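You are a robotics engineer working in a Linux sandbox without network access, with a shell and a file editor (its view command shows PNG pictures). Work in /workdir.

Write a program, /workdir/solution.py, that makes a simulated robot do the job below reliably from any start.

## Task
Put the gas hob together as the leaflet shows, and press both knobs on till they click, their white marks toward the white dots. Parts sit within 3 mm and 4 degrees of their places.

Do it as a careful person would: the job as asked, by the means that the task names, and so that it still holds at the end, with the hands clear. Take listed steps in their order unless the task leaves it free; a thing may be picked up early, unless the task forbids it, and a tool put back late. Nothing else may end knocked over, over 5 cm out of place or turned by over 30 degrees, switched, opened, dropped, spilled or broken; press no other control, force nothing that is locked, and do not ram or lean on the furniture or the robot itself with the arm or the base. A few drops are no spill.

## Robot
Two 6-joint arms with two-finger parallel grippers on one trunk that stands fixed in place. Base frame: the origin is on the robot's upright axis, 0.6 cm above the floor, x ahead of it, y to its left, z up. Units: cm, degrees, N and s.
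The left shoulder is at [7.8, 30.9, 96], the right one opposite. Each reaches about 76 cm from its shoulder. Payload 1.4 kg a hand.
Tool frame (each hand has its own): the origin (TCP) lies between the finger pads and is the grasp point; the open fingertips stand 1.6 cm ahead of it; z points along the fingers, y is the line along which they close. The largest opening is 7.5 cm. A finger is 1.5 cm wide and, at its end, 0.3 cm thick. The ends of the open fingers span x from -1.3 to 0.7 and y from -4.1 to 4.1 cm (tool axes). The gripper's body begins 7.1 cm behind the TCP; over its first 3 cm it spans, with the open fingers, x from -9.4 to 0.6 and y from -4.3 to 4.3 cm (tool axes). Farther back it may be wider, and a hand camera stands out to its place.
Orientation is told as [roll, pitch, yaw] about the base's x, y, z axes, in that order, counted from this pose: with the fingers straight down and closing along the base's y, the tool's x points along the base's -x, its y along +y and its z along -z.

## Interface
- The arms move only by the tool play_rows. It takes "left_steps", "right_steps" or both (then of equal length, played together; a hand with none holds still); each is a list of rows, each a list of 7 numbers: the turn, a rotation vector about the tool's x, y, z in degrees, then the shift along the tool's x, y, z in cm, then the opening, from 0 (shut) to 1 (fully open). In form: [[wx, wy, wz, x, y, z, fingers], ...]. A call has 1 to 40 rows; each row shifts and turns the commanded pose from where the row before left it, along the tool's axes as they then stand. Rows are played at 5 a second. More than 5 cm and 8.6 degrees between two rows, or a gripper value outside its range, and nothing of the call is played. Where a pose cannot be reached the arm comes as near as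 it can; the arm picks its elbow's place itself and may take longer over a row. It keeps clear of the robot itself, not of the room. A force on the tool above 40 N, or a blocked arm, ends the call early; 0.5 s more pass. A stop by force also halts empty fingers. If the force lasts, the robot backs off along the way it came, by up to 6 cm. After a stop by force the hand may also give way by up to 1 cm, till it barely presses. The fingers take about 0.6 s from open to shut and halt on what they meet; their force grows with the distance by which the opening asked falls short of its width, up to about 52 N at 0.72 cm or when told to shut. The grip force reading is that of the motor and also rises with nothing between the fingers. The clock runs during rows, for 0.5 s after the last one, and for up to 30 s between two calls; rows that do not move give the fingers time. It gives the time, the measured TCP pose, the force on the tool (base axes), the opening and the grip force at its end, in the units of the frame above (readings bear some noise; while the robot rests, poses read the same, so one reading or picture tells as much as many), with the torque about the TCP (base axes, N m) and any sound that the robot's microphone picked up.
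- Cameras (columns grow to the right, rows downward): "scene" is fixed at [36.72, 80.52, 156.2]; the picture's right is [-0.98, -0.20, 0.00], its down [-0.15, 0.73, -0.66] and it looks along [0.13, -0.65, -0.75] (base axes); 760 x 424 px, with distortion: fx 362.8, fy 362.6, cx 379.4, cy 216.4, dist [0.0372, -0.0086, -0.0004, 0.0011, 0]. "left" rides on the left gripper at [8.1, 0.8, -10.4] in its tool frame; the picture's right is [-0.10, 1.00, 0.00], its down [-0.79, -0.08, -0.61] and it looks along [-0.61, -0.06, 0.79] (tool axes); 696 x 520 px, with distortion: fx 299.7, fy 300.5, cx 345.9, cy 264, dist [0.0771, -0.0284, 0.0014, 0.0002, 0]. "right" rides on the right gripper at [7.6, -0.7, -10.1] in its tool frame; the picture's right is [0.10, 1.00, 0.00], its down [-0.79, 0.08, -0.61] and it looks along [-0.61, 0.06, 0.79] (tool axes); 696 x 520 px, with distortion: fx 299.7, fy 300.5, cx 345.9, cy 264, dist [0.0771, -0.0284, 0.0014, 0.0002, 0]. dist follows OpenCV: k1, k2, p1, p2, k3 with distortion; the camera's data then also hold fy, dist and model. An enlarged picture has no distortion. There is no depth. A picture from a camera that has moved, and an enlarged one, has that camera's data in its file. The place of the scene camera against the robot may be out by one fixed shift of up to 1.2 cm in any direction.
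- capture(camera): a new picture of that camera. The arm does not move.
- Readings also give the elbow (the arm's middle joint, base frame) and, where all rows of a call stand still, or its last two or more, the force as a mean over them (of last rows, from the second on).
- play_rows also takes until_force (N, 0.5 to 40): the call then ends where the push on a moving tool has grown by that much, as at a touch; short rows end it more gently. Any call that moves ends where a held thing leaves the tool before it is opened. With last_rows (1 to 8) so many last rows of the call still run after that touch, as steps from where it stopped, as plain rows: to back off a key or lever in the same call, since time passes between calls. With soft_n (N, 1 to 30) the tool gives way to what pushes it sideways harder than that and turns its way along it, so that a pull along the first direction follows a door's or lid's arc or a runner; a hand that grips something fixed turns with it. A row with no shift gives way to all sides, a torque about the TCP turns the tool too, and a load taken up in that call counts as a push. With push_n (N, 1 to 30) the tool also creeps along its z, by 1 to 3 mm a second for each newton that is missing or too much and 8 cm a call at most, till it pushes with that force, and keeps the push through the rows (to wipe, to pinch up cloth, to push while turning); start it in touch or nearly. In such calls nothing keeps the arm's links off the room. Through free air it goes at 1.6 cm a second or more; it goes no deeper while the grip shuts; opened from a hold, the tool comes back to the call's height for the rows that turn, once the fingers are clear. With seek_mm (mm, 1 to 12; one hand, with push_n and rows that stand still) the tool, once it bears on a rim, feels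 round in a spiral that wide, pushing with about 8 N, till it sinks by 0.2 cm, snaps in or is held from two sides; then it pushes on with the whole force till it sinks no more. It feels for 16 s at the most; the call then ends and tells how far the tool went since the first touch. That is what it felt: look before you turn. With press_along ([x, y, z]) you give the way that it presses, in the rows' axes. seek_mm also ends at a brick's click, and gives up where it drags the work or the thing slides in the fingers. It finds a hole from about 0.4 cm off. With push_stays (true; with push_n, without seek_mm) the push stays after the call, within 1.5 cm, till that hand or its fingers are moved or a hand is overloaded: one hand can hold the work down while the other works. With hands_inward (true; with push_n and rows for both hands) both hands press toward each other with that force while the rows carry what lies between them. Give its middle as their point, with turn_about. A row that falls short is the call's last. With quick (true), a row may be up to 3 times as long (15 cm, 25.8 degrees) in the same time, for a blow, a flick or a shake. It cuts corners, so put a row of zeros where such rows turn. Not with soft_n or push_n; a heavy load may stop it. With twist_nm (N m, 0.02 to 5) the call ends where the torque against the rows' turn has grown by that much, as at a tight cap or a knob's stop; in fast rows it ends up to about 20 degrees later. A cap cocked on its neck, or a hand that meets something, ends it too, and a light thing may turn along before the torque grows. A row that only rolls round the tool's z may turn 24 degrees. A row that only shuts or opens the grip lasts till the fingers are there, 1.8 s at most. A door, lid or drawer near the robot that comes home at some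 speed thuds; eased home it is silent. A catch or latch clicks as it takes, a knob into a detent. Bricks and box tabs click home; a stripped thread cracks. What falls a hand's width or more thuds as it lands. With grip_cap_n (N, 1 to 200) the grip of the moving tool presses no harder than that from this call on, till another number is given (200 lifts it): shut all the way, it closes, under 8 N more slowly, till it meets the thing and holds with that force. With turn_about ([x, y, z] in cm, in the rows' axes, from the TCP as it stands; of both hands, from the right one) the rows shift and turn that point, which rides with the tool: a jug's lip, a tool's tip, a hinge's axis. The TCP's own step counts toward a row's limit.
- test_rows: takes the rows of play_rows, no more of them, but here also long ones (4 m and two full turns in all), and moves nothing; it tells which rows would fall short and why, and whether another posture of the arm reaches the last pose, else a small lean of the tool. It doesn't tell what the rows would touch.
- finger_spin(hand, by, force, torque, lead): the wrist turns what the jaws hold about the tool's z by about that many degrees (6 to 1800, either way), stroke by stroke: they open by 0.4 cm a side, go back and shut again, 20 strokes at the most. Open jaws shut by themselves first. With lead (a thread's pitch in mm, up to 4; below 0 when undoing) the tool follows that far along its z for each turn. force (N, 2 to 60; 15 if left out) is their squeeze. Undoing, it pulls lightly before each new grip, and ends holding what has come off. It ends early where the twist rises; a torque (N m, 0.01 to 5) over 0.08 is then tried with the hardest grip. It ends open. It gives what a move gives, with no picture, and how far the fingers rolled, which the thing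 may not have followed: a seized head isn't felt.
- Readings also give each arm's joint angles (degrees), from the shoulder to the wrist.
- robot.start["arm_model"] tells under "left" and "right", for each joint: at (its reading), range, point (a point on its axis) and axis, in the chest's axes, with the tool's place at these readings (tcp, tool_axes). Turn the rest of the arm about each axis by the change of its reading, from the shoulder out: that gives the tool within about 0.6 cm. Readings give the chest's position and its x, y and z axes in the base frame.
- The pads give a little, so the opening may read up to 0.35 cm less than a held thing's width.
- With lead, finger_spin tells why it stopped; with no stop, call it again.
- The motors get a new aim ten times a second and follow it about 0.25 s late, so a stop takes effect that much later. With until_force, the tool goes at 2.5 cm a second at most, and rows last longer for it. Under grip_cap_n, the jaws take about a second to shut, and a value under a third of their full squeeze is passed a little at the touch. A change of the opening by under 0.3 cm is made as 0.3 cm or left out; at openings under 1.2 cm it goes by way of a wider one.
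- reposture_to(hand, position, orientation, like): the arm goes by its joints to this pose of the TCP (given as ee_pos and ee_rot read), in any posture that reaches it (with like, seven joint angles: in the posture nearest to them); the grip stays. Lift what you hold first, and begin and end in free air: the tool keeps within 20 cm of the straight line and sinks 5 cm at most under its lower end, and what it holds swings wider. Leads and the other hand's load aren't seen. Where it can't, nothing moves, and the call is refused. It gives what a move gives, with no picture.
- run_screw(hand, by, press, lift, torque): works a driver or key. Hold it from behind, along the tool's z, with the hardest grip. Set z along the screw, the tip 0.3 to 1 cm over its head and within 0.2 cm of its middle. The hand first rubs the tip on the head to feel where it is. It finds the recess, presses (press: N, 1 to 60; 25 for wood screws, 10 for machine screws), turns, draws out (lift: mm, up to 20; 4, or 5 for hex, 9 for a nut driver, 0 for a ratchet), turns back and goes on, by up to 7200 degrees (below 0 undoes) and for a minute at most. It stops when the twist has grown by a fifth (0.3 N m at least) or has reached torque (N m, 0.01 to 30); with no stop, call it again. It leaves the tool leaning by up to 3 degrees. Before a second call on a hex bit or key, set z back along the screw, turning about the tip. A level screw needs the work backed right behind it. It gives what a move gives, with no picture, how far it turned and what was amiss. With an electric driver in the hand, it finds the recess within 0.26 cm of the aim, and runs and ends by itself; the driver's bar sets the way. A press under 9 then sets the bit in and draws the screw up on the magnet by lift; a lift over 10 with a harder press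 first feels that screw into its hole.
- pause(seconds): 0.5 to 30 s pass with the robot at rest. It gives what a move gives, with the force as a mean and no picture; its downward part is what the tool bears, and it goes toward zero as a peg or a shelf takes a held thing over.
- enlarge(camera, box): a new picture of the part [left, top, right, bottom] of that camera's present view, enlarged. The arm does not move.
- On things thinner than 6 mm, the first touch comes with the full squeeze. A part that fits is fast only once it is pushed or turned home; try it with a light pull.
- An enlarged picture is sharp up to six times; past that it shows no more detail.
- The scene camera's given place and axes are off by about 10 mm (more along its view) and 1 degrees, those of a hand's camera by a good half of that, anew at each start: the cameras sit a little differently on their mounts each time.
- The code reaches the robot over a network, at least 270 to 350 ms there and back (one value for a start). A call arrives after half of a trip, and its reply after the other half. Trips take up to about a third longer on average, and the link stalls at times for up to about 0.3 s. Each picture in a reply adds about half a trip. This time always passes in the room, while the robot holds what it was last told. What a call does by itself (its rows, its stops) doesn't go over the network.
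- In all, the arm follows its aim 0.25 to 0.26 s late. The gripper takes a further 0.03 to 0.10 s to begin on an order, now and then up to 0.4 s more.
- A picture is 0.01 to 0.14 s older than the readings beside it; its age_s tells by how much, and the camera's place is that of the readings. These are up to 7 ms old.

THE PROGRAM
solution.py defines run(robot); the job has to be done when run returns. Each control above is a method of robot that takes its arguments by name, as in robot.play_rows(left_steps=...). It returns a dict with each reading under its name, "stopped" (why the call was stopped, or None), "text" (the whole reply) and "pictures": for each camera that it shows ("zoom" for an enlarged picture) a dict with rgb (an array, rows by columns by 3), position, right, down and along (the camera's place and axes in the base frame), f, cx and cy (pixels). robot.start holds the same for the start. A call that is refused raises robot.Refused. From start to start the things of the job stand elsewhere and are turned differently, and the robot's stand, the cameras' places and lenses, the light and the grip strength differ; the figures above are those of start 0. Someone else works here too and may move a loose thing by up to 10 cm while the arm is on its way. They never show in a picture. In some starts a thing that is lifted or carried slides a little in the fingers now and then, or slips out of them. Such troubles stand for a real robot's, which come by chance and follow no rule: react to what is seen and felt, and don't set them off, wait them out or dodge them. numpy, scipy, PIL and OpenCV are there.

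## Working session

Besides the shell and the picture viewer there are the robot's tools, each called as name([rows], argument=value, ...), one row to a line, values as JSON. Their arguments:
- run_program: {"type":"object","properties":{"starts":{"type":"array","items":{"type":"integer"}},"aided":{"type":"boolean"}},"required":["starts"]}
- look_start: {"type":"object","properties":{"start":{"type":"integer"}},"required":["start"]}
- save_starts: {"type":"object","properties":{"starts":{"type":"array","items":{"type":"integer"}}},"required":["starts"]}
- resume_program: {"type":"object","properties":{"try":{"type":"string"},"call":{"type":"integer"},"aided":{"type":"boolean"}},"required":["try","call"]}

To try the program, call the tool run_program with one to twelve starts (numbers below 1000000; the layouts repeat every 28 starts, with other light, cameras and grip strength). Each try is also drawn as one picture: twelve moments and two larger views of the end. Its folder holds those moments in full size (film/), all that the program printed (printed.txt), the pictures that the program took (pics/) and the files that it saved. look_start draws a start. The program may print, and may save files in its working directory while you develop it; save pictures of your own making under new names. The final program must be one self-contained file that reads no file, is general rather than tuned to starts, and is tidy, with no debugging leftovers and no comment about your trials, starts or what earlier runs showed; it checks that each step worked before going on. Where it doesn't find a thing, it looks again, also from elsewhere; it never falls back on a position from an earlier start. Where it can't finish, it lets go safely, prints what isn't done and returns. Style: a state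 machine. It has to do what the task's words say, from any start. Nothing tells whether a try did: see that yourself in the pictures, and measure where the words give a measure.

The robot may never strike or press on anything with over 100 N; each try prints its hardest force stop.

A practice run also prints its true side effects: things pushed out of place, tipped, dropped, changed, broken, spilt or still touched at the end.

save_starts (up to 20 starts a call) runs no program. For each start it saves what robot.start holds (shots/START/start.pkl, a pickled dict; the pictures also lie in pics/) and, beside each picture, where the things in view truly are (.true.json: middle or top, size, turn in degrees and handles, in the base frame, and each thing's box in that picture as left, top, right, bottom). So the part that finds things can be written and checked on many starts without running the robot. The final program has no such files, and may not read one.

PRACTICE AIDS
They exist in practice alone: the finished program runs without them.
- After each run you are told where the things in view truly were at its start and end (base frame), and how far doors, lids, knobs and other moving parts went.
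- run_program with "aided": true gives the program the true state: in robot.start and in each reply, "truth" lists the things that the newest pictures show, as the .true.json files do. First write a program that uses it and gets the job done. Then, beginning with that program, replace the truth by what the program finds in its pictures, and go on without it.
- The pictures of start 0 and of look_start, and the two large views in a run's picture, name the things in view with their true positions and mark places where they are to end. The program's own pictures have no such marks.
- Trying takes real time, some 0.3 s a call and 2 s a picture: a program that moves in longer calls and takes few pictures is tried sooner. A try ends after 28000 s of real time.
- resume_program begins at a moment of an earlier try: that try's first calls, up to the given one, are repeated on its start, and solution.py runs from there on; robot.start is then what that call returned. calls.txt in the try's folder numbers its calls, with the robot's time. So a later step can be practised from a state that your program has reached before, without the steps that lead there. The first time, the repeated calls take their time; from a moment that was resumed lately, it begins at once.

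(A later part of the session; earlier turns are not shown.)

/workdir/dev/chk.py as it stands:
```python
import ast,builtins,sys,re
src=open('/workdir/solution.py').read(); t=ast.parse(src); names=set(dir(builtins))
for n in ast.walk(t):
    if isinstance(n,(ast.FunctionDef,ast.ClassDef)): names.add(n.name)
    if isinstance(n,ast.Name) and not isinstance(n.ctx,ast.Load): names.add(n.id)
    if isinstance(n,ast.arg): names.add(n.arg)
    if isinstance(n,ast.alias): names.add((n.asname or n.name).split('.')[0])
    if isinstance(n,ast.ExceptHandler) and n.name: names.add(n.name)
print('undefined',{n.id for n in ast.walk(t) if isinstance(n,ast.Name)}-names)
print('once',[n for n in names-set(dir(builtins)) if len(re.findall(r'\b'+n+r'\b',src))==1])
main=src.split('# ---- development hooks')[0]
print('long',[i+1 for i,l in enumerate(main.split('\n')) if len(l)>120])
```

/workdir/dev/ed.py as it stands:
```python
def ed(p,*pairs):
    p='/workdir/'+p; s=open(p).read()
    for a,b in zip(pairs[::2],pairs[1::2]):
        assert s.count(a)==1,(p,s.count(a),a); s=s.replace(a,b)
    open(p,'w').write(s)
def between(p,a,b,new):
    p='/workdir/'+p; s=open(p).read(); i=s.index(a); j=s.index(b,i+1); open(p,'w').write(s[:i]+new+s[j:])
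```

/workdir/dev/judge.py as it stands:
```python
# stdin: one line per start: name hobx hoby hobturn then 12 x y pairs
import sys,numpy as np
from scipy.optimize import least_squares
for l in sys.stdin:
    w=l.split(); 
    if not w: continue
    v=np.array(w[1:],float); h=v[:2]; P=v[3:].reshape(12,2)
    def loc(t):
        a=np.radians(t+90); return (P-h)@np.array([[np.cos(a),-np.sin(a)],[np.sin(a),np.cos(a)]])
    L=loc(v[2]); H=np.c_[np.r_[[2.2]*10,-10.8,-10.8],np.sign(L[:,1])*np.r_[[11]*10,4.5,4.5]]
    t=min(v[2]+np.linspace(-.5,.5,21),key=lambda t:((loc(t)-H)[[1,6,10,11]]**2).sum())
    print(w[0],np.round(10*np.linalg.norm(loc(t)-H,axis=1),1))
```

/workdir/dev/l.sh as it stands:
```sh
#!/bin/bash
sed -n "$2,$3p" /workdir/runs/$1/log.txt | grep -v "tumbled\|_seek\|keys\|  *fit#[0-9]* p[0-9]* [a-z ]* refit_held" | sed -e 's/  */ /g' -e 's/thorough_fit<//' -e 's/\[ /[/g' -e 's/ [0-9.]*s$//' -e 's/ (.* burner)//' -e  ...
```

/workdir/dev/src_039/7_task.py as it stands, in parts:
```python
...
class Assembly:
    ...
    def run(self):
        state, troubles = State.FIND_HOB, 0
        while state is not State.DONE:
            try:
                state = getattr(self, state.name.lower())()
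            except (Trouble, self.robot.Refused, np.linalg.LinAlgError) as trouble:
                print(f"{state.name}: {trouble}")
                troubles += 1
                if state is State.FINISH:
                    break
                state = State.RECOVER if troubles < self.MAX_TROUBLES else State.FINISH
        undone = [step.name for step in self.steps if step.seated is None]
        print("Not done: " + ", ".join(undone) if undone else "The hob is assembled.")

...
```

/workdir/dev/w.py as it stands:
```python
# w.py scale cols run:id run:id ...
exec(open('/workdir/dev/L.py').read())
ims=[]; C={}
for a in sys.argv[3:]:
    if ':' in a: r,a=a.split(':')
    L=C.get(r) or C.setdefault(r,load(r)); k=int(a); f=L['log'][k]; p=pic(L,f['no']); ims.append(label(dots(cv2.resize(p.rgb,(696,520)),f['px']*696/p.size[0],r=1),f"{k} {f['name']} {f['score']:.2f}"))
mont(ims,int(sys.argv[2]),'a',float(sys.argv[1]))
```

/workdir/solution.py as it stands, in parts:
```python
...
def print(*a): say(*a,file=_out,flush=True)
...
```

run_program(starts=[2800,2802,2803,2804,2805,2812,2813,2814,2815,2816,2820,2822])

```text
start 2800: the program ran to its end; ended at 1261 s after 612 calls; force stops 0; side effects: none; picture: runs/040_start2800/film.png
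truly, at the start (base frame, cm): gas hob middle [52.8, 6.7, 77.1], turned -97.0 degrees; drip plate middle [71.6, 46.9, 74.2], turned 81.0 degrees; large burner base middle [73.1, 33.5, 74.9], turned 81.0 degrees; large flame ring middle [63.2, 35.0, 74.5], turned 81.0 degrees; large burner cap middle [53.8, 36.3, 74.4], turned 81.0 degrees; pan support middle [52.8, 49.8, 76.7], turned -99.0 degrees; drip plate middle [58.2, -37.3, 74.2], turned 80.0 degrees; small burner base middle [64.5, -23.8, 74.9], turned 54.0 degrees; small flame ring middle [53.9, -23.4, 74.5], turned 80.0 degrees; small burner cap middle [44.8, -19.5, 74.4], turned -24.0 degrees; pan support middle [39.5, -34.1, 76.7], turned -100.0 degrees; gas knob middle [42.9, 37.5, 74.8], turned -118.0 degrees; gas knob middle [38.2, -21.0, 74.8], turned 167.0 degrees; purple burner tray middle [49.0, -31.5, 73.9], turned -100.0 degrees; cream burner tray middle [61.1, 44.3, 73.9], turned -99.0 degrees
truly, at the end (base frame, cm): gas hob middle [52.8, 6.7, 77.1], turned -97.0 degrees; drip plate middle [56.1, 17.5, 80.0], turned 28.0 degrees; large burner base middle [56.1, 17.4, 81.0], turned 26.0 degrees; large flame ring middle [56.2, 17.4, 82.5], turned 44.0 degrees; large burner cap middle [56.1, 17.4, 83.4], turned 45.0 degrees; pan support middle [56.2, 17.4, 82.5], turned 173.0 degrees; drip plate middle [53.7, -4.4, 80.0], turned 103.0 degrees; small burner base middle [53.7, -4.5, 81.0], turned 92.0 degrees; small flame ring middle [53.7, -4.5, 82.5], turned 88.0 degrees; small burner cap middle [53.7, -4.5, 83.4], turned -76.0 degrees; pan support middle [53.7, -4.4, 82.5], turned -97.0 degrees; gas knob middle [42.5, 12.4, 80.7], turned -96.0 degrees; gas knob middle [41.5, 3.5, 80.7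], turned -97.0 degrees; purple burner tray middle [49.0, -31.5, 73.9], turned -100.0 degrees; cream burner tray middle [61.1, 44.3, 73.9], turned -99.0 degrees

start 2802: the program ran to its end; ended at 1220 s after 599 calls; force stops 0; side effects: none; picture: runs/040_start2802/film.png
truly, at the start (base frame, cm): gas hob middle [41.4, 2.1, 77.0], turned -91.0 degrees; drip plate middle [55.7, 45.0, 74.1], turned 87.0 degrees; large burner base middle [58.5, 31.8, 74.8], turned 87.0 degrees; large flame ring middle [48.6, 32.3, 74.4], turned 87.0 degrees; large burner cap middle [39.1, 32.7, 74.3], turned 87.0 degrees; pan support middle [36.8, 46.0, 76.5], turned -93.0 degrees; drip plate middle [57.5, -40.3, 74.1], turned 90.0 degrees; small burner base middle [64.3, -24.1, 74.8], turned -22.0 degrees; small flame ring middle [50.9, -27.3, 74.4], turned 90.0 degrees; small burner cap middle [41.4, -27.2, 74.3], turned 90.0 degrees; pan support middle [38.5, -40.4, 76.5], turned -90.0 degrees; gas knob middle [28.2, 30.8, 74.7], turned -12.0 degrees; gas knob middle [32.7, -25.1, 74.7], turned 37.0 degrees; cream burner tray middle [45.5, 41.3, 73.8], turned -93.0 degrees; purple burner tray middle [47.5, -36.1, 73.8], turned -90.0 degrees
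truly, at the end (base frame, cm): gas hob middle [41.4, 2.1, 77.0], turned -91.0 degrees; drip plate middle [43.8, 13.1, 79.9], turned 57.0 degrees; large burner base middle [43.8, 13.1, 80.9], turned 58.0 degrees; large flame ring middle [43.8, 13.1, 82.4], turned 57.0 degrees; large burner cap middle [43.8, 13.0, 83.3], turned 41.0 degrees; pan support middle [43.9, 13.0, 82.3], turned 179.0 degrees; drip plate middle [43.3, -8.9, 79.9], turned 135.0 degrees; small burner base middle [43.3, -9.0, 80.9], turned 22.0 degrees; small flame ring middle [43.4, -9.0, 82.4], turned 120.0 degrees; small burner cap middle [43.3, -9.0, 83.3], turned 119.0 degrees; pan support middle [43.5, -9.0, 82.3], turned -1.0 degrees; gas knob middle [30.7, 6.8, 80.6], turned -92.0 degrees; gas knob middle [30.5, -2.2, 80.6], turned -91.0 degrees; cream burner tray middle [45.5, 41.3, 73.8], turned -93.0 degrees; purple burner tray middle [47.5, -36.1, 73.8], turned -90.0 degrees

start 2803: the program ran to its end; ended at 1225 s after 635 calls; force stops 0; side effects: none; picture: runs/040_start2803/film.png
truly, at the start (base frame, cm): gas hob middle [44.3, 5.9, 78.9], turned -104.0 degrees; drip plate middle [65.9, 45.4, 76.0], turned 75.0 degrees; large burner base middle [65.9, 31.9, 76.6], turned 75.0 degrees; large flame ring middle [56.3, 34.5, 76.2], turned 75.0 degrees; large burner cap middle [47.0, 36.7, 76.1], turned 75.0 degrees; pan support middle [47.5, 50.2, 78.4], turned -105.0 degrees; drip plate middle [46.9, -39.0, 76.0], turned 74.0 degrees; small burner base middle [56.8, -27.3, 76.6], turned 108.0 degrees; small flame ring middle [44.2, -24.7, 76.2], turned 74.0 degrees; small burner cap middle [38.2, -20.2, 76.1], turned 14.0 degrees; pan support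 middle [28.6, -33.8, 78.4], turned -106.0 degrees; gas knob middle [37.1, 40.2, 76.6], turned 176.0 degrees; gas knob middle [30.4, -17.8, 76.6], turned -99.0 degrees; purple burner tray middle [38.4, -32.2, 75.6], turned -106.0 degrees; cream burner tray middle [55.1, 43.9, 75.6], turned -105.0 degrees
truly, at the end (base frame, cm): gas hob middle [44.3, 5.9, 78.9], turned -104.0 degrees; drip plate middle [49.1, 16.0, 81.8], turned 30.0 degrees; large burner base middle [49.1, 16.0, 82.7], turned 31.0 degrees; large flame ring middle [49.0, 16.0, 84.2], turned 48.0 degrees; large burner cap middle [49.1, 16.1, 85.1], turned 45.0 degrees; pan support middle [49.2, 16.0, 84.2], turned 165.0 degrees; drip plate middle [43.8, -5.4, 81.8], turned 134.0 degrees; small burner base middle [43.7, -5.3, 82.7], turned 138.0 degrees; small flame ring middle [43.7, -5.4, 84.2], turned 104.0 degrees; small burner cap middle [43.6, -5.4, 85.1], turned -29.0 degrees; pan support middle [43.7, -5.3, 84.2], turned -105.0 degrees; gas knob middle [34.9, 13.0, 82.4], turned -104.0 degrees; gas knob middle [32.7, 4.3, 82.4], turned -105.0 degrees; purple burner tray middle [38.4, -32.2, 75.6], turned -106.0 degrees; cream burner tray middle [55.1, 43.9, 75.6], turned -105.0 degrees

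start 2804: the program ran to its end; ended at 1308 s after 641 calls; force stops 0; side effects: none; picture: runs/040_start2804/film.png
truly, at the start (base frame, cm): gas hob middle [49.9, 5.9, 78.8], turned -94.0 degrees; drip plate middle [65.3, 47.9, 75.9], turned 86.0 degrees; large burner base middle [71.0, 33.5, 76.5], turned 110.0 degrees; large flame ring middle [57.8, 35.4, 76.1], turned 86.0 degrees; large burner cap middle [48.3, 35.9, 76.0], turned 86.0 degrees; pan support middle [46.3, 49.3, 78.3], turned -94.0 degrees; drip plate middle [57.0, -39.2, 75.9], turned 85.0 degrees; small burner base middle [71.6, -26.5, 76.1], turned -34.0 degrees; small flame ring middle [51.7, -25.7, 76.1], turned 85.0 degrees; small burner cap middle [44.8, -22.4, 76.0], turned -167.0 degrees; pan support middle [38.1, -37.6, 78.3], turned -95.0 degrees; gas knob middle [39.9, 36.4, 76.5], turned -129.0 degrees; gas knob middle [35.1, -25.3, 76.5], turned 67.0 degrees; cream burner tray middle [55.0, 44.5, 75.5], turned -94.0 degrees; purple burner tray middle [47.4, -34.2, 75.5], turned -95.0 degrees
truly, at the end (base frame, cm): gas hob middle [49.9, 5.9, 78.8], turned -94.0 degrees; drip plate middle [52.9, 16.6, 81.7], turned 24.0 degrees; large burner base middle [52.9, 16.6, 82.6], turned 23.0 degrees; large flame ring middle [52.9, 16.6, 84.1], turned 36.0 degrees; large burner cap middle [52.9, 16.6, 85.0], turned 67.0 degrees; pan support middle [52.9, 16.7, 84.1], turned 176.0 degrees; drip plate middle [51.3, -5.3, 81.7], turned 126.0 degrees; small burner base middle [51.2, -5.3, 82.6], turned 38.0 degrees; small flame ring middle [51.2, -5.4, 84.1], turned 114.0 degrees; small burner cap middle [51.1, -5.3, 85.0], turned 144.0 degrees; pan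 support middle [51.4, -5.3, 84.1], turned -5.0 degrees; gas knob middle [39.5, 11.2, 82.3], turned -94.0 degrees; gas knob middle [38.8, 2.2, 82.3], turned -95.0 degrees; purple burner tray middle [47.4, -34.2, 75.5], turned -95.0 degrees; cream burner tray middle [55.0, 44.5, 75.5], turned -94.0 degrees

start 2805: the program ran to its end; ended at 1404 s after 671 calls; force stops 0; side effects: none; picture: runs/040_start2805/film.png
truly, at the start (base frame, cm): gas hob middle [53.0, 4.3, 76.9], turned -85.0 degrees; drip plate middle [55.6, 47.7, 74.0], turned 99.0 degrees; large burner base middle [61.1, 35.4, 74.7], turned 99.0 degrees; large flame ring middle [51.2, 33.9, 74.3], turned 99.0 degrees; large burner cap middle [41.8, 32.2, 74.2], turned 99.0 degrees; pan support middle [36.8, 44.8, 76.4], turned -81.0 degrees; drip plate middle [68.0, -38.8, 74.0], turned 96.0 degrees; small burner base middle [73.0, -22.8, 74.7], turned 95.0 degrees; small flame ring middle [60.2, -26.5, 74.3], turned 96.0 degrees; small burner cap middle [50.8, -27.3, 74.2], turned 96.0 degrees; pan support middle [49.1, -40.7, 76.4], turned -84.0 degrees; gas knob middle [33.5, 30.7, 74.6], turned -116.0 degrees; gas knob middle [40.4, -28.6, 74.6], turned 46.0 degrees; cream burner tray middle [46.4, 42.0, 73.7], turned -81.0 degrees
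truly, at the end (base frame, cm): gas hob middle [53.0, 4.3, 76.9], turned -85.0 degrees; drip plate middle [54.2, 15.5, 79.8], turned 58.0 degrees; large burner base middle [54.2, 15.5, 80.8], turned 105.0 degrees; large flame ring middle [54.2, 15.5, 82.3], turned 106.0 degrees; large burner cap middle [54.2, 15.5, 83.2], turned 74.0 degrees; pan support middle [54.2, 15.5, 82.2], turned -175.0 degrees; drip plate middle [56.3, -6.5, 79.8], turned 163.0 degrees; small burner base middle [56.2, -6.5, 80.8], turned 149.0 degrees; small flame ring middle [56.1, -6.6, 82.3], turned 117.0 degrees; small burner cap middle [56.1, -6.6, 83.2], turned 116.0 degrees; pan support middle [56.3, -6.5, 82.2], turned 5.0 degrees; gas knob middle [41.9, 7.8, 80.5], turned -85.0 degrees; gas knob middle [42.7, -1.2, 80.5], turned -85.0 degrees; cream burner tray middle [46.4, 42.0, 73.7], turned -81.0 degrees; purple burner tray middle [57.6, -35.6, 73.7], turned -84.0 degrees

start 2812: the program ran to its end; ended at 1223 s after 618 calls; force stops 0; side effects: none; picture: runs/040_start2812/film.png
truly, at the start (base frame, cm): gas hob middle [42.8, 6.7, 77.8], turned -80.0 degrees; drip plate middle [48.4, 51.1, 74.9], turned 100.0 degrees; large burner base middle [58.1, 38.3, 75.6], turned 75.0 degrees; large flame ring middle [44.3, 37.2, 75.2], turned 100.0 degrees; large burner cap middle [35.0, 35.3, 75.1], turned 100.0 degrees; pan support middle [29.7, 47.7, 77.4], turned -80.0 degrees; drip plate middle [63.8, -34.8, 74.9], turned 100.0 degrees; small burner base middle [65.1, -21.4, 75.6], turned 100.0 degrees; small flame ring middle [55.2, -21.2, 75.2], turned 96.0 degrees; small burner cap middle [48.5, -22.0, 75.1], turned -160.0 degrees;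 pan support middle [45.1, -38.0, 77.4], turned -80.0 degrees; gas knob middle [27.9, 32.6, 75.5], turned 57.0 degrees; gas knob middle [37.4, -25.7, 75.5], turned -45.0 degrees; cream burner tray middle [39.3, 45.2, 74.6], turned -80.0 degrees; purple burner tray middle [53.3, -32.3, 74.6], turned -80.0 degrees
truly, at the end (base frame, cm): gas hob middle [42.8, 6.7, 77.8], turned -80.0 degrees; drip plate middle [43.0, 17.9, 80.7], turned 51.0 degrees; large burner base middle [42.9, 17.9, 81.7], turned 27.0 degrees; large flame ring middle [42.9, 17.9, 83.2], turned 82.0 degrees; large burner cap middle [42.9, 17.9, 84.1], turned 66.0 degrees; pan support middle [43.1, 17.9, 83.2], turned -170.0 degrees; drip plate middle [47.0, -3.8, 80.7], turned 124.0 degrees; small burner base middle [47.0, -3.8, 81.7], turned 125.0 degrees; small flame ring middle [46.9, -3.8, 83.2], turned 47.0 degrees; small burner cap middle [46.9, -3.8, 84.1], turned 150.0 degrees; pan support middle [46.9, -3.7, 83.2], turned 11.0 degrees; gas knob middle [31.4, 9.2, 81.4], turned -81.0 degrees; gas knob middle [33.0, 0.3, 81.4], turned -80.0 degrees; cream burner tray middle [39.3, 45.2, 74.6], turned -80.0 degrees; purple burner tray middle [53.3, -32.3, 74.6], turned -80.0 degrees

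start 2813: the program ran to its end; ended at 1228 s after 618 calls; force stops 0; side effects: none; picture: runs/040_start2813/film.png
truly, at the start (base frame, cm): gas hob middle [40.4, 3.2, 77.4], turned -76.0 degrees; drip plate middle [44.8, 47.7, 74.5], turned 102.0 degrees; large burner base middle [59.2, 35.2, 74.7], turned -88.0 degrees; large flame ring middle [41.1, 33.7, 74.7], turned 102.0 degrees; large burner cap middle [31.8, 31.5, 74.6], turned 102.0 degrees; pan support middle [26.2, 43.8, 76.9], turned -78.0 degrees; drip plate middle [65.6, -36.1, 74.5], turned 101.0 degrees; small burner base middle [70.4, -20.5, 75.1], turned -59.0 degrees; small flame ring middle [53.7, -24.4, 74.7], turned -49.0 degrees; small burner cap middle [45.6, -26.6, 74.6], turned 18.0 degrees; pan support middle [47.0, -39.8, 76.9], turned -79.0 degrees; gas knob middle [23.6, 29.6, 75.1], turned -113.0 degrees; gas knob middle [37.2, -26.6, 75.1], turned 119.0 degrees; cream burner tray middle [35.9, 41.6, 74.1], turned -78.0 degrees; purple burner tray middle [55.0, -33.9, 74.1], turned -79.0 degrees
truly, at the end (base frame, cm): gas hob middle [40.4, 3.2, 77.4], turned -76.0 degrees; drip plate middle [39.9, 14.4, 80.3], turned 42.0 degrees; large burner base middle [39.8, 14.5, 81.2], turned -133.0 degrees; large flame ring middle [39.8, 14.5, 82.7], turned 71.0 degrees; large burner cap middle [39.9, 14.4, 83.6], turned 41.0 degrees; pan support middle [39.9, 14.4, 82.7], turned -165.0 degrees; drip plate middle [45.3, -6.9, 80.3], turned 161.0 degrees; small burner base middle [45.3, -7.0, 81.2], turned -28.0 degrees; small flame ring middle [45.3, -7.0, 82.7], turned 11.0 degrees; small burner cap middle [45.3, -7.1, 83.6], turned 48.0 degrees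; pan support middle [45.3, -6.9, 82.7], turned 14.0 degrees; gas knob middle [28.9, 4.9, 80.9], turned -76.0 degrees; gas knob middle [31.1, -3.8, 80.9], turned -76.0 degrees; cream burner tray middle [35.9, 41.6, 74.1], turned -78.0 degrees; purple burner tray middle [55.0, -33.9, 74.1], turned -79.0 degrees

start 2814: the program ran to its end; ended at 1252 s after 624 calls; force stops 0; side effects: none; picture: runs/040_start2814/film.png
truly, at the start (base frame, cm): gas hob middle [43.0, -6.5, 77.9], turned -92.0 degrees; drip plate middle [59.6, 36.2, 75.0], turned 87.0 degrees; large burner base middle [75.9, 18.7, 75.3], turned -115.0 degrees; large flame ring middle [52.3, 23.6, 75.3], turned 87.0 degrees; large burner cap middle [42.8, 24.0, 75.2], turned 87.0 degrees; pan support middle [40.6, 37.3, 77.4], turned -93.0 degrees; drip plate middle [51.9, -52.3, 75.0], turned 82.0 degrees; small burner base middle [57.2, -39.9, 75.7], turned 82.0 degrees; small flame ring middle [47.3, -38.5, 75.3], turned 82.0 degrees; small burner cap middle [38.4, -34.7, 75.2], turned 19.0 degrees; pan support middle [33.1, -49.6, 77.4], turned -98.0 degrees; gas knob middle [34.3, 24.3, 75.6], turned -128.0 degrees; gas knob middle [28.5, -34.1, 75.6], turned 69.0 degrees; cream burner tray middle [49.3, 32.6, 74.7], turned -93.0 degrees; purple burner tray middle [42.6, -46.7, 74.7], turned -98.0 degrees
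truly, at the end (base frame, cm): gas hob middle [43.0, -6.5, 77.9], turned -92.0 degrees; drip plate middle [45.8, 4.4, 80.8], turned 40.0 degrees; large burner base middle [45.7, 4.5, 81.8], turned 180.0 degrees; large flame ring middle [45.6, 4.4, 83.3], turned 71.0 degrees; large burner cap middle [45.5, 4.4, 84.2], turned 55.0 degrees; pan support middle [45.6, 4.4, 83.2], turned 178.0 degrees; drip plate middle [44.8, -17.7, 80.8], turned 125.0 degrees; small burner base middle [44.7, -17.6, 81.8], turned 110.0 degrees; small flame ring middle [44.7, -17.7, 83.3], turned 110.0 degrees; small burner cap middle [44.6, -17.7, 84.2], turned -28.0 degrees; pan support middle [44.8, -17.7, 83.2], turned -2.0 degrees; gas knob middle [32.4, -1.5, 81.5], turned -92.0 degrees; gas knob middle [32.0, -10.5, 81.5], turned -93.0 degrees; purple burner tray middle [42.6, -46.7, 74.7], turned -98.0 degrees; cream burner tray middle [49.3, 32.6, 74.7], turned -93.0 degrees

start 2815: the program ran to its end; ended at 1244 s after 660 calls; force stops 0; side effects: none; picture: runs/040_start2815/film.png
truly, at the start (base frame, cm): gas hob middle [47.2, 11.5, 77.1], turned -93.0 degrees; drip plate middle [62.3, 54.0, 74.2], turned 84.0 degrees; large burner base middle [76.7, 37.2, 74.4], turned -115.0 degrees; large flame ring middle [54.4, 41.7, 74.4], turned 84.0 degrees; large burner cap middle [43.9, 40.0, 74.4], turned 163.0 degrees; pan support middle [43.4, 56.0, 76.6], turned -96.0 degrees; drip plate middle [58.6, -32.8, 74.2], turned 88.0 degrees; small burner base middle [65.8, -18.2, 74.8], turned 144.0 degrees; small flame ring middle [52.5, -19.6, 74.4], turned 88.0 degrees; small burner cap middle [43.1, -19.1, 74.3], turned 88.0 degrees;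 pan support middle [39.6, -32.1, 76.6], turned -92.0 degrees; gas knob middle [35.8, 42.4, 74.8], turned -59.0 degrees; gas knob middle [34.6, -18.6, 74.8], turned -57.0 degrees; purple burner tray middle [48.8, -28.3, 73.8], turned -92.0 degrees; cream burner tray middle [51.9, 50.9, 73.8], turned -96.0 degrees
truly, at the end (base frame, cm): gas hob middle [47.2, 11.5, 77.1], turned -93.0 degrees; drip plate middle [50.0, 22.4, 80.0], turned 21.0 degrees; large burner base middle [49.9, 22.3, 80.9], turned -165.0 degrees; large flame ring middle [49.9, 22.4, 82.4], turned 65.0 degrees; large burner cap middle [49.9, 22.5, 83.3], turned 160.0 degrees; pan support middle [49.9, 22.4, 82.4], turned 178.0 degrees; drip plate middle [48.7, 0.3, 80.0], turned 130.0 degrees; small burner base middle [48.8, 0.4, 80.9], turned 168.0 degrees; small flame ring middle [48.7, 0.3, 82.4], turned 116.0 degrees; small burner cap middle [48.8, 0.4, 83.3], turned 101.0 degrees; pan support middle [48.8, 0.4, 82.4], turned -3.0 degrees; gas knob middle [36.6, 16.6, 80.6], turned -93.0 degrees; gas knob middle [36.2, 7.6, 80.6], turned -93.0 degrees; purple burner tray middle [48.8, -28.3, 73.8], turned -92.0 degrees; cream burner tray middle [51.9, 50.9, 73.8], turned -96.0 degrees

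start 2816: the program ran to its end; ended at 1150 s after 623 calls; force stops 0; side effects: none; picture: runs/040_start2816/film.png
truly, at the start (base frame, cm): gas hob middle [45.8, -5.5, 78.9], turned -100.0 degrees; drip plate middle [64.5, 35.3, 76.0], turned 79.0 degrees; large burner base middle [65.4, 21.9, 76.6], turned 79.0 degrees; large flame ring middle [55.6, 23.8, 76.2], turned 79.0 degrees; large burner cap middle [45.1, 23.4, 76.2], turned -16.0 degrees; pan support middle [45.9, 39.0, 78.4], turned -101.0 degrees; drip plate middle [51.8, -50.3, 76.0], turned 78.0 degrees; small burner base middle [61.1, -35.8, 76.6], turned 60.0 degrees; small flame ring middle [48.1, -36.3, 76.2], turned 78.0 degrees; small burner cap middle [38.8, -34.1, 76.1], turned 78.0 degrees; pan support middle [33.2, -46.4, 78.4], turned -102.0 degrees; gas knob middle [37.9, 26.9, 76.6], turned -136.0 degrees; gas knob middle [32.7, -33.3, 76.6], turned -99.0 degrees; purple burner tray middle [42.9, -44.2, 75.6], turned -102.0 degrees; cream burner tray middle [53.9, 33.2, 75.6], turned -101.0 degrees
truly, at the end (base frame, cm): gas hob middle [45.8, -5.5, 78.9], turned -100.0 degrees; drip plate middle [49.8, 5.0, 81.8], turned 63.0 degrees; large burner base middle [49.8, 5.0, 82.7], turned 25.0 degrees; large flame ring middle [49.7, 5.0, 84.2], turned 84.0 degrees; large burner cap middle [49.8, 5.1, 85.1], turned -40.0 degrees; pan support middle [49.8, 4.8, 84.2], turned 171.0 degrees; drip plate middle [46.1, -16.9, 81.8], turned 126.0 degrees; small burner base middle [46.2, -16.8, 82.7], turned 96.0 degrees; small flame ring middle [46.1, -16.8, 84.2], turned 115.0 degrees; small burner cap middle [46.1, -16.8, 85.1], turned 114.0 degrees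; pan support middle [46.2, -16.8, 84.2], turned -10.0 degrees; gas knob middle [35.9, 0.7, 82.4], turned -99.0 degrees; gas knob middle [34.4, -8.2, 82.4], turned -100.0 degrees; purple burner tray middle [42.9, -44.2, 75.6], turned -102.0 degrees; cream burner tray middle [53.9, 33.2, 75.6], turned -101.0 degrees

start 2820: the program ran to its end; ended at 1182 s after 598 calls; force stops 0; side effects: none; picture: runs/040_start2820/film.png
truly, at the start (base frame, cm): gas hob middle [51.2, 1.9, 78.2], turned -99.0 degrees; drip plate middle [72.0, 41.9, 75.3], turned 80.0 degrees; large burner base middle [73.1, 28.5, 76.0], turned 80.0 degrees; large flame ring middle [63.3, 30.3, 75.6], turned 80.0 degrees; large burner cap middle [53.9, 31.8, 75.5], turned 80.0 degrees; pan support middle [53.3, 45.3, 77.7], turned -100.0 degrees; drip plate middle [54.6, -43.0, 75.3], turned 78.0 degrees; small burner base middle [58.9, -29.9, 76.0], turned -10.0 degrees; small flame ring middle [51.0, -29.0, 75.6], turned 78.0 degrees; small burner cap middle [41.8, -26.7, 75.5], turned 78.0 degrees; pan support middle [36.0, -39.0, 77.7], turned -102.0 degrees; gas knob middle [43.1, 33.8, 75.9], turned 74.0 degrees; gas knob middle [31.1, -25.1, 75.9], turned -89.0 degrees; purple burner tray middle [45.7, -36.8, 75.0], turned -102.0 degrees; cream burner tray middle [61.4, 39.5, 75.0], turned -100.0 degrees
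truly, at the end (base frame, cm): gas hob middle [51.2, 1.9, 78.2], turned -99.0 degrees; drip plate middle [55.0, 12.6, 81.1], turned 9.0 degrees; large burner base middle [55.1, 12.5, 82.1], turned 8.0 degrees; large flame ring middle [55.1, 12.6, 83.6], turned 40.0 degrees; large burner cap middle [55.0, 12.6, 84.5], turned 41.0 degrees; pan support middle [55.1, 12.5, 83.5], turned 171.0 degrees; drip plate middle [51.8, -9.3, 81.1], turned 114.0 degrees; small burner base middle [51.7, -9.4, 82.1], turned 11.0 degrees; small flame ring middle [51.7, -9.4, 83.6], turned 99.0 degrees; small burner cap middle [51.6, -9.4, 84.5], turned 99.0 degrees; pan support middle [51.7, -9.3, 83.5], turned -8.0 degrees; gas knob middle [41.2, 8.0, 81.8], turned -98.0 degrees; gas knob middle [39.9, -0.9, 81.8], turned -99.0 degrees; purple burner tray middle [45.7, -36.8, 75.0], turned -102.0 degrees; cream burner tray middle [61.4, 39.5, 75.0], turned -100.0 degrees

start 2822: the program ran to its end; ended at 1274 s after 632 calls; force stops 0; side effects: none; picture: runs/040_start2822/film.png
truly, at the start (base frame, cm): gas hob middle [47.6, -11.9, 76.9], turned -106.0 degrees; drip plate middle [73.7, 26.4, 74.0], turned 77.0 degrees; large burner base middle [74.1, 12.9, 74.7], turned 77.0 degrees; large flame ring middle [64.3, 15.3, 74.3], turned 77.0 degrees; large burner cap middle [55.1, 17.3, 74.2], turned 77.0 degrees; pan support middle [55.2, 30.8, 76.4], turned -103.0 degrees; drip plate middle [54.0, -57.0, 74.0], turned -18.0 degrees; small burner base middle [70.6, -47.1, 74.3], turned 87.0 degrees; small flame ring middle [50.1, -42.1, 74.3], turned 92.0 degrees; small burner cap middle [42.4, -37.6, 74.3], turned 160.0 degrees; pan support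 middle [33.9, -52.2, 76.4], turned -104.0 degrees; gas knob middle [46.7, 19.1, 74.6], turned -138.0 degrees; gas knob middle [33.6, -39.4, 74.6], turned 101.0 degrees; purple burner tray middle [43.7, -50.3, 73.7], turned -104.0 degrees; cream burner tray middle [63.0, 24.6, 73.7], turned -103.0 degrees
truly, at the end (base frame, cm): gas hob middle [47.6, -11.9, 76.9], turned -106.0 degrees; drip plate middle [52.9, -2.0, 79.8], turned -2.0 degrees; large burner base middle [52.7, -1.9, 80.8], turned 29.0 degrees; large flame ring middle [52.7, -1.8, 82.3], turned 46.0 degrees; large burner cap middle [52.7, -1.8, 83.2], turned 61.0 degrees; pan support middle [52.7, -1.9, 82.2], turned 164.0 degrees; drip plate middle [46.7, -23.1, 79.8], turned 27.0 degrees; small burner base middle [46.7, -23.1, 80.8], turned 67.0 degrees; small flame ring middle [46.7, -23.2, 82.3], turned 167.0 degrees; small burner cap middle [46.6, -23.2, 83.2], turned 99.0 degrees; pan support middle [46.8, -23.2, 82.2], turned -16.0 degrees; gas knob middle [38.5, -4.6, 80.5], turned -106.0 degrees; gas knob middle [36.0, -13.2, 80.5], turned -107.0 degrees; purple burner tray middle [43.7, -50.3, 73.7], turned -104.0 degrees
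```

```bash
cd /workdir && python3 dev/t.py 040 | grep -v "assembled" ; tail -qn1 runs/040*/log.txt | sort | uniq -c; cat > /tmp/r40.txt <<'E'
2800 52.8 6.7 -97 56.1 17.5 56.1 17.4 56.2 17.4 56.1 17.4 56.2 17.4 53.7 -4.4 53.7 -4.5 53.7 -4.5 53.7 -4.5 53.7 -4.4 42.5 12.4 41.5 3.5
2802 41.4 2.1 -91 43.8 13.1 43.8 13.1 43.8 13.1 43.8 13.0 43.9 13.0 43.3 -8.9 43.3 -9.0 43.4 -9.0 43.3 -9.0 43.5 -9.0 30.7 6.8 30.5 -2.2
2803 44.3 5.9 -104 49.1 16.0 49.1 16.0 49.0 16.0 49.1 16.1 49.2 16.0 43.8 -5.4 43.7 -5.3 43.7 -5.4 43.6 -5.4 43.7 -5.3 34.9 13.0 32.7 4.3
2804 49.9 5.9 -94 52.9 16.6 52.9 16.6 52.9 16.6 52.9 16.6 52.9 16.7 51.3 -5.3 51.2 -5.3 51.2 -5.4 51.1 -5.3 51.4 -5.3 39.5 11.2 38.8 2.2
2805 53.0 4.3 -85 54.2 15.5 54.2 15.5 54.2 15.5 54.2 15.5 54.2 15.5 56.3 -6.5 56.2 -6.5 56.1 -6.6 56.1 -6.6 56.3 -6.5 41.9 7.8 42.7 -1.2
2812 42.8 6.7 -80 43.0 17.9 42.9 17.9 42.9 17.9 42.9 17.9 43.1 17.9 47.0 -3.8 47.0 -3.8 46.9 -3.8 46.9 -3.8 46.9 -3.7 31.4 9.2 33.0 0.3
2813 40.4 3.2 -76 39.9 14.4 39.8 14.5 39.8 14.5 39.9 14.4 39.9 14.4 45.3 -6.9 45.3 -7.0 45.3 -7.0 45.3 -7.1 45.3 -6.9 28.9 4.9 31.1 -3.8
2814 43.0 -6.5 -92 45.8 4.4 45.7 4.5 45.6 4.4 45.5 4.4 45.6 4.4 44.8 -17.7 44.7 -17.6 44.7 -17.7 44.6 -17.7 44.8 -17.7 32.4 -1.5 32.0 -10.5
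2815 47.2 11.5 -93 50.0 22.4 49.9 22.3 49.9 22.4 49.9 22.5 49.9 22.4 48.7 0.3 48.8 0.4 48.7 0.3 48.8 0.4 48.8 0.4 36.6 16.6 36.2 7.6
2816 45.8 -5.5 -100 49.8 5.0 49.8 5.0 49.7 5.0 49.8 5.1 49.8 4.8 46.1 -16.9 46.2 -16.8 46.1 -16.8 46.1 -16.8 46.2 -16.8 35.9 0.7 34.4 -8.2
2820 51.2 1.9 -99 55.0 12.6 55.1 12.5 55.1 12.6 55.0 12.6 55.1 12.5 51.8 -9.3 51.7 -9.4 51.7 -9.4 51.6 -9.4 51.7 -9.3 41.2 8.0 39.9 -0.9
2822 47.6 -11.9 -106 52.9 -2.0 52.7 -1.9 52.7 -1.8 52.7 -1.8 52.7 -1.9 46.7 -23.1 46.7 -23.1 46.7 -23.2 46.6 -23.2 46.8 -23.2 38.5 -4.6 36.0 -13.2
E
python3 dev/judge.py < /tmp/r40.txt; grep -h "SOUND" runs/0{39,40}*/log.txt | sort | uniq -c
```

```text
## 040_start2800
806 knob/s: r:5S@38,-21,74 [839 PICK: it is not before the hand] r:6C@34,-27,74
## 040_start2802
334 large base/l: lw:3C@58,33,74 [355 PICK: it is not before the hand] lw:3C@54,41,74
## 040_start2803
428 small flame ring/s: r:0C@43,-25,76 [451 APPROACH: it has been moved] r:0C@40,-30,76
## 040_start2804
417 small flame ring/s: r:1C@53,-26,75 [437 APPROACH: it has been moved] r:1C@58,-33,75
## 040_start2805
239 drip plate/l: SEARCH l:1C@57,47,74
682 small cap/s: SEARCH r:3C@51,-28,74
## 040_start2812
## 040_start2813
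## 040_start2814
312 large base/l: lw:13C@77,19,74 [332 APPROACH: it has been moved] lw:13C@77,25,74
## 040_start2815
## 040_start2816
395 small flame ring/s: r:0C@48,-36,76 [421 SLIP] r:0C@48,-36,76
## 040_start2820
## 040_start2822
     12 The hob is assembled.
2800 [1.8 1.3 0.4 1.3 0.4 0.9 0.5 0.5 0.5 0.9 0.8 0.8]
2802 [0.6 0.6 0.6 0.6 0.9 0.8 0.9 0.6 0.9 1.4 0.3 0.3]
2803 [0.8 0.8 1.8 1.2 0.2 1.5 0.1 1.  1.3 0.1 0.8 0.7]
2804 [1.1 1.1 1.1 1.1 0.4 0.8 0.8 1.7 1.6 1.6 0.3 0.4]
2805 [0.5 0.5 0.5 0.5 0.5 1.1 0.5 1.8 1.8 1.1 0.7 0.5]
2812 [0.4 0.6 0.6 0.6 1.4 0.9 0.9 1.1 1.1 0.7 0.6 0.1]
2813 [0.9 1.  1.  0.9 0.9 0.5 1.  1.  1.9 0.5 0.8 0.6]
2814 [1.2 1.1 0.8 1.8 0.8 1.4 0.2 1.2 1.6 1.4 0.3 0.3]
2815 [0.4 1.  0.8 1.5 0.8 1.6 0.2 1.6 0.2 0.2 0.6 0.4]
2816 [0.2 0.2 0.9 1.1 1.9 2.  1.  1.  1.  1.  0.2 0.4]
2820 [1.8 0.8 1.7 1.8 0.8 1.1 0.9 0.9 1.3 0.1 0.2 0.6]
2822 [1.7 0.6 1.4 1.4 0.6 0.3 0.3 1.2 1.5 1.7 0.4 0.5]
     48    SOUND heard snap
```

```bash
cd /workdir && sed -n '1,330p' runs/040_start2805/log.txt | grep "^==\|drip plate" | sed -e 's/  */ /g' -e 's/thorough_fit<//' -e 's/ d \[.*//' | tr '\n' ';' | sed 's/drip plate/P/g; s/_seek<scan<//g; s/fit#//g' | cut -c1-2500; echo; echo; grep "small burner cap" runs/040_start2805/log.txt | sed -e 's/  */ /g' -e 's/thorough_fit<//' -e 's/ d \[.*//' | awk '/==/ || $(NF-2)>0.4' | tr '\n' ';' | sed 's/small burner cap/C/g; s/_seek<scan<//g; s/fit#//g; s/(small burner)//g' | cut -c1-2000
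```

```text
== find_hob left t1.1 real1;== calibrate right t11.0 real14;== find_hob right t42.2 real38;== calibrate left t53.6 real51;== survey left t82.4 real73; 39 p19 P scan_from sc 0.25 n 610; 40 p19 P scan_from sc 0.16 n 563; 41 p19 P scan_from sc 0.25 n 610; 42 p19 P scan_from sc 0.16 n 563; 98 p20 P scan_from sc 0.16 n 492; 99 p20 P scan_from sc 0.17 n 451; 100 p20 P scan_from sc 0.16 n 492; 101 p20 P scan_from sc 0.17 n 451; 126 p21 P scan_from sc 0.71 n 450; 127 p21 P scan_from sc 0.22 n 503; 128 p21 P scan_from sc 0.22 n 503;== choose right t123.8 real165;== locate right P (small burner) t123.8 real165; 176 p23 P refit<scan sc 0.73 n 588; 179 p23 P locate sc 0.31 n 369; 180 p23 P locate sc 0.23 n 643; 181 p24 P refit<close_look sc 0.81 n 1801;== plan right P (small burner) t133.3 real181;== approach right P (small burner) t133.3 real193; 186 p25 P refit<scan sc 0.78 n 773; 187 p25 P approach sc 0.27 n 465; 188 p25 P approach sc 0.27 n 420; 189 p25 P approach sc 0.23 n 344;== pick right P (small burner) t144.6 real203; 190 p26 P refit<close_look sc 0.80 n 1641; 191 p27 P refit<close_look sc 0.81 n 1599; 192 p28 P refit<close_look sc 0.81 n 1637;== lift right P (small burner) t161.7 real222; 193 p29 P refit_held<check_hold sc 0.80 n 1565;== carry right P (small burner) t164.2 real228; 195 p31 P refit_held<check_hold sc 0.75 n 1534;== seat right P (small burner) t172.0 real243; 197 p33 P refit_held<check_hold sc 0.75 n 1534;== centre right P (small burner) t197.7 real277;== inspect right P (small burner) t197.7 real279; 200 p36 P refit<close_look sc 0.83 n 1522; SEATED P (small burner) [ 0.05 -0.07 -0.03] 0.3 -0.0;== choose right P (small burner) t208.2 real291;== search right P (large burner) t208.2 real291; 241 p42 P scan_from sc 0.74 n 508;== choose left P (large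 burner) t249.9 real333;== locate left P (large burner) t249.9 real333; 246 p43 P refit<scan sc 0.76 n 658; 249 p43 P tumbled_fits<tumbled<find_tumbled sc 0.37 n 851; 250 p43 P tumbled_fits<tumbled<find_tumbled sc 0.76 n 659; 251 p43 P tumbled_fits<tumbled<find_tumbled sc 0.76 n 659; 252 p43 P tumbled_fits<tumbled<find_tumbled sc 0.60 n 191; 253 p43 P tumbled_fits<tumbled<find_tumbled sc 0.41 n 129; 254 p43 P tumbled_fits<tumbled<find_tumbled sc 0.18 n 374; 255 p43 P tumbled_fits<tumbled<find_tumbled sc 0.47 n 250; 256 p43 P tumbled_fits<tumbled<find_tumbled sc 0.43 n 175; 257 p43 P tumbled_fits<tumbled<find_tumbled sc 0.10 n 459; 258 p43 P tumbled_fits<tumbled<find_tumbled sc 0.15 n 632; 259 p43 P t


 73 p19 C scan_from sc 0.55 n 56; 80 p20 C refit<scan sc 0.44 n 31; 81 p20 C refit<scan sc 0.59 n 34; 82 p20 C refit<scan sc 0.58 n 34; 228 p41 C refit<scan sc 0.47 n 60; 229 p41 C refit<scan sc 0.47 n 60; 230 p41 C refit<scan sc 0.49 n 61; 231 p41 C refit<scan sc 0.47 n 60; 237 p42 C refit<scan sc 0.48 n 62; 238 p42 C refit<scan sc 0.48 n 62; 239 p42 C refit<scan sc 0.54 n 63; 240 p42 C refit<scan sc 0.54 n 63; 327 p45 C approach sc 0.42 n 74; 393 p86 C locate sc 0.42 n 37; 422 p100 C locate sc 0.41 n 43;== locate left C  t775.7 real963; 497 p128 C tumbled_fits<tumbled<find_tumbled sc 0.51 n 53; 505 p128 C tumbled_fits<tumbled<find_tumbled sc 0.61 n 54; 512 p128 C tumbled_fits<tumbled<find_tumbled sc 0.69 n 53; 513 p128 C tumbled_fits<tumbled<find_tumbled sc 0.69 n 53; 514 p128 C tumbled_fits<tumbled<find_tumbled sc 0.58 n 51; 515 p128 C tumbled_fits<tumbled<find_tumbled sc 0.63 n 51; 516 p128 C tumbled_fits<tumbled<find_tumbled sc 0.44 n 83; 517 p128 C tumbled_fits<tumbled<find_tumbled sc 0.44 n 83; 524 p128 C tumbled_fits<tumbled<find_tumbled sc 0.46 n 77; 528 p128 C tumbled_fits<tumbled<find_tumbled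 sc 0.48 n 84; 538 p128 C tumbled_fits<tumbled<find_tumbled sc 0.60 n 70; 539 p128 C tumbled_fits<tumbled<find_tumbled sc 0.59 n 71; 540 p128 C tumbled_fits<tumbled<find_tumbled sc 0.60 n 60; 541 p128 C tumbled_fits<tumbled<find_tumbled sc 0.61 n 59; 542 p128 C tumbled_fits<tumbled<find_tumbled sc 0.58 n 97; 543 p128 C tumbled_fits<tumbled<find_tumbled sc 0.58 n 97; 550 p129 C tumbled_fits<tumbled<find_tumbled sc 0.57 n 134; 558 p129 C tumbled_fits<tumbled<find_tumbled sc 0.56 n 137; 559 p129 C tumbled_fits<tumbled<find_tumbled sc 0.56 n 136; 560 p129 C tumbled_fits<tumbled<find_tumbled sc 0.72 n 124; 561 p129 C tumbled_fits<tumbled<find_tumbled sc 0.72 n 126; 562 p129 C tumbled_fits<tumbled<find_tumbled sc 0.56 n 124; 563 p129 C tumbled_fits<tumbled<find_tumbled sc 0.55 n 126; 592 p131 C locate sc 0.42 n 45; 597 p131 C tumbled_fits<tumbled<find_tumbled sc 0.50 n 47; 
```

```bash
cd /workdir && python3 dev/w.py 0.55 3 040_start2805:39 73 98 241 512 560; dev/l.sh 040_start2805 1 130 120 | grep "hob\|==" | tail -12;  sed -n 682,900p runs/040_start2805/log.txt | grep "==\|grasp" | head -8
```

```text
 fit#15 p12 hob find_hob<find_hob<g sc 0.77 n 556 d [2.58 2.22 1.07 -4.99 -0.46 0.24]
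 fit#16 p12 hob find_hob<find_hob<g sc 0.49 n 490 d [2.62 1.44 1.16 1.53 0.11 0.02]
== calibrate left t53.6
 fit#17 p13 hob sight<look<calibrate sc 0.76 n 761 d [-0. 0.16 0.01 0.26 -0.08 0.36]
 fit#18 p14 hob sight<look<calibrate sc 0.79 n 483 d [-0.22 -0.02 0.27 -0.16 0.41 0.01]
 fit#19 p15 hob sight<look<calibrate sc 0.83 n 815 d [-0.1 -0.01 0.22 0.36 -0.3 -0.02]
 fit#20 p16 hob sight<look<calibrate sc 0.85 n 862 d [-0.24 -0.32 0.41 0.03 0.5 0.14]
 fit#21 p17 hob sight<look<calibrate sc 0.89 n 555 d [-0.15 0.28 -0.44 -0.02 -0.38 -0.07]
== survey left t82.4
 fit#22 p18 hob sight<look<survey sc 0.79 n 372 d [-0.09 -0.04 0.13 0.08 0.12 0.09]
 fit#32 p19 hob sight<look<scan_from sc 0.93 n 123 d [-0.2 0.09 0.29 0.02 0.53 -0.27]
 fit#74 p20 hob sight<look<scan_from sc 0.77 n 359 d [0.15 0.13 -0.38 0.03 -0.43 -0.05]
== locate left small burner cap (small burner) t775.7 real963
```

View /workdir/view/a.png

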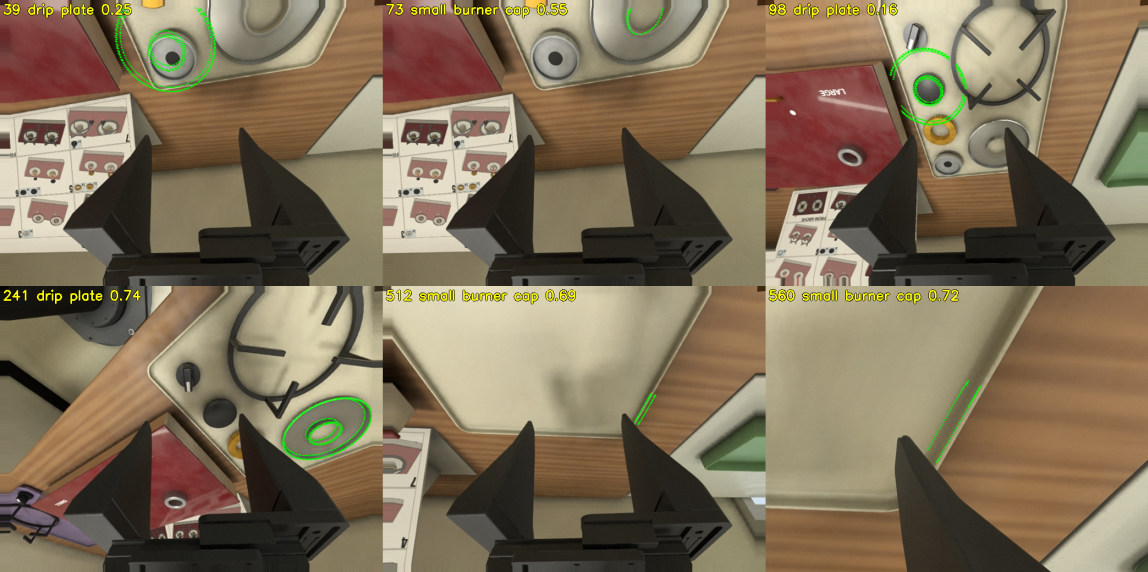

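```bash
cd /workdir && cat > /tmp/e.py <<'E'
exec(open('dev/ed.py').read())
ed('src/7_task.py','np.linalg.LinAlgError','ValueError')
E
python3 -c "import numpy as np; print(issubclass(np.linalg.LinAlgError, ValueError))"; python3 /tmp/e.py; dev/mk.sh; python3 dev/chk.py; grep -n "open(\|pickle\|truth\|import " solution.py; grep -n "#" solution.py | grep -iv "^[0-9]*:# ---" | grep -i "start\|trial\|run\b\|earlier\|tried"; wc solution.py; sed -n '/def inspect/,/# moving/p' solution.py
```

```text
True
undefined set()
once ['choose', 'calibrate', 'press', 'offer', 'review', 'lift', 'carry', 'pick', 'survey', 'plan', 'inspect', 'approach', 'recover', 'locate']
long []
7:import itertools
8:from copy import copy
9:from dataclasses import dataclass, field, replace
10:from enum import Enum, auto
12:import cv2
13:import numpy as np
14:from scipy.spatial.transform import Rotation
 1963 11238 97593 solution.py
    def inspect(self):
        self.unchecked = True
        self.let_go()
        fitted = any(self.sits_right(swing) for swing in (0, 40))
        self.unchecked = False
        if not fitted:
            raise Trouble(f"the {self.step.name} does not sit right")
        self.world.loose.remove(self.part)
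        self.hob.shape = assembly_shape(self.steps)
        return State.CHOOSE

    def set_down(self):
        if not self.aim_at(self.stopovers()):
            self.aim_at(Targets(self.origin[None]))
        arm, goal = self.arm, self.grasp.target @ self.grasp.hold
        self.travel(raised(goal, 2.5))
        self.look()
        arm.move(raised(goal, 0.2), speed=4)
        arm.push_down(arm.joints, (2, 4, 4, 1))
        self.let_go()
        return State.CHOOSE

    def recover(self):
        if self.offered:
            self.take_back()
        if self.holding and self.gripping():
            if not self.part.sure:  # it may hang lower than it should
                self.arm.move(raised(self.arm.tool, self.part.shape.radius), speed=5)
            return State.SET_DOWN
        lost = self.holding
        self.let_go()
        if lost:
            self.world.let_fall(self.part)
        return State.FIND_HOB if self.uncalibrated else State.CHOOSE

    def review(self):
        """See that caps, supports and knobs are still in place; what lies beneath cannot have moved without them."""
        self.travel(self.hob.pose @ self.mirrored(self.REVIEW_VIEW))
        self.sight_hob()
        for step in [step for step in self.steps[-6:] if not self.still_seated(step)]:
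            self.face(Thing(step.shape, self.hob.pose @ step.seated), 0)
            self.sight_hob()
            if not self.still_seated(step):
                step.seated = None
        return State.FINISH

    def finish(self):
        if self.offered:
            self.take_back()
        if self.holding:
            self.set_down()
        self.travel(self.mirrored(self.REST))
        return State.DONE

    # moving
```

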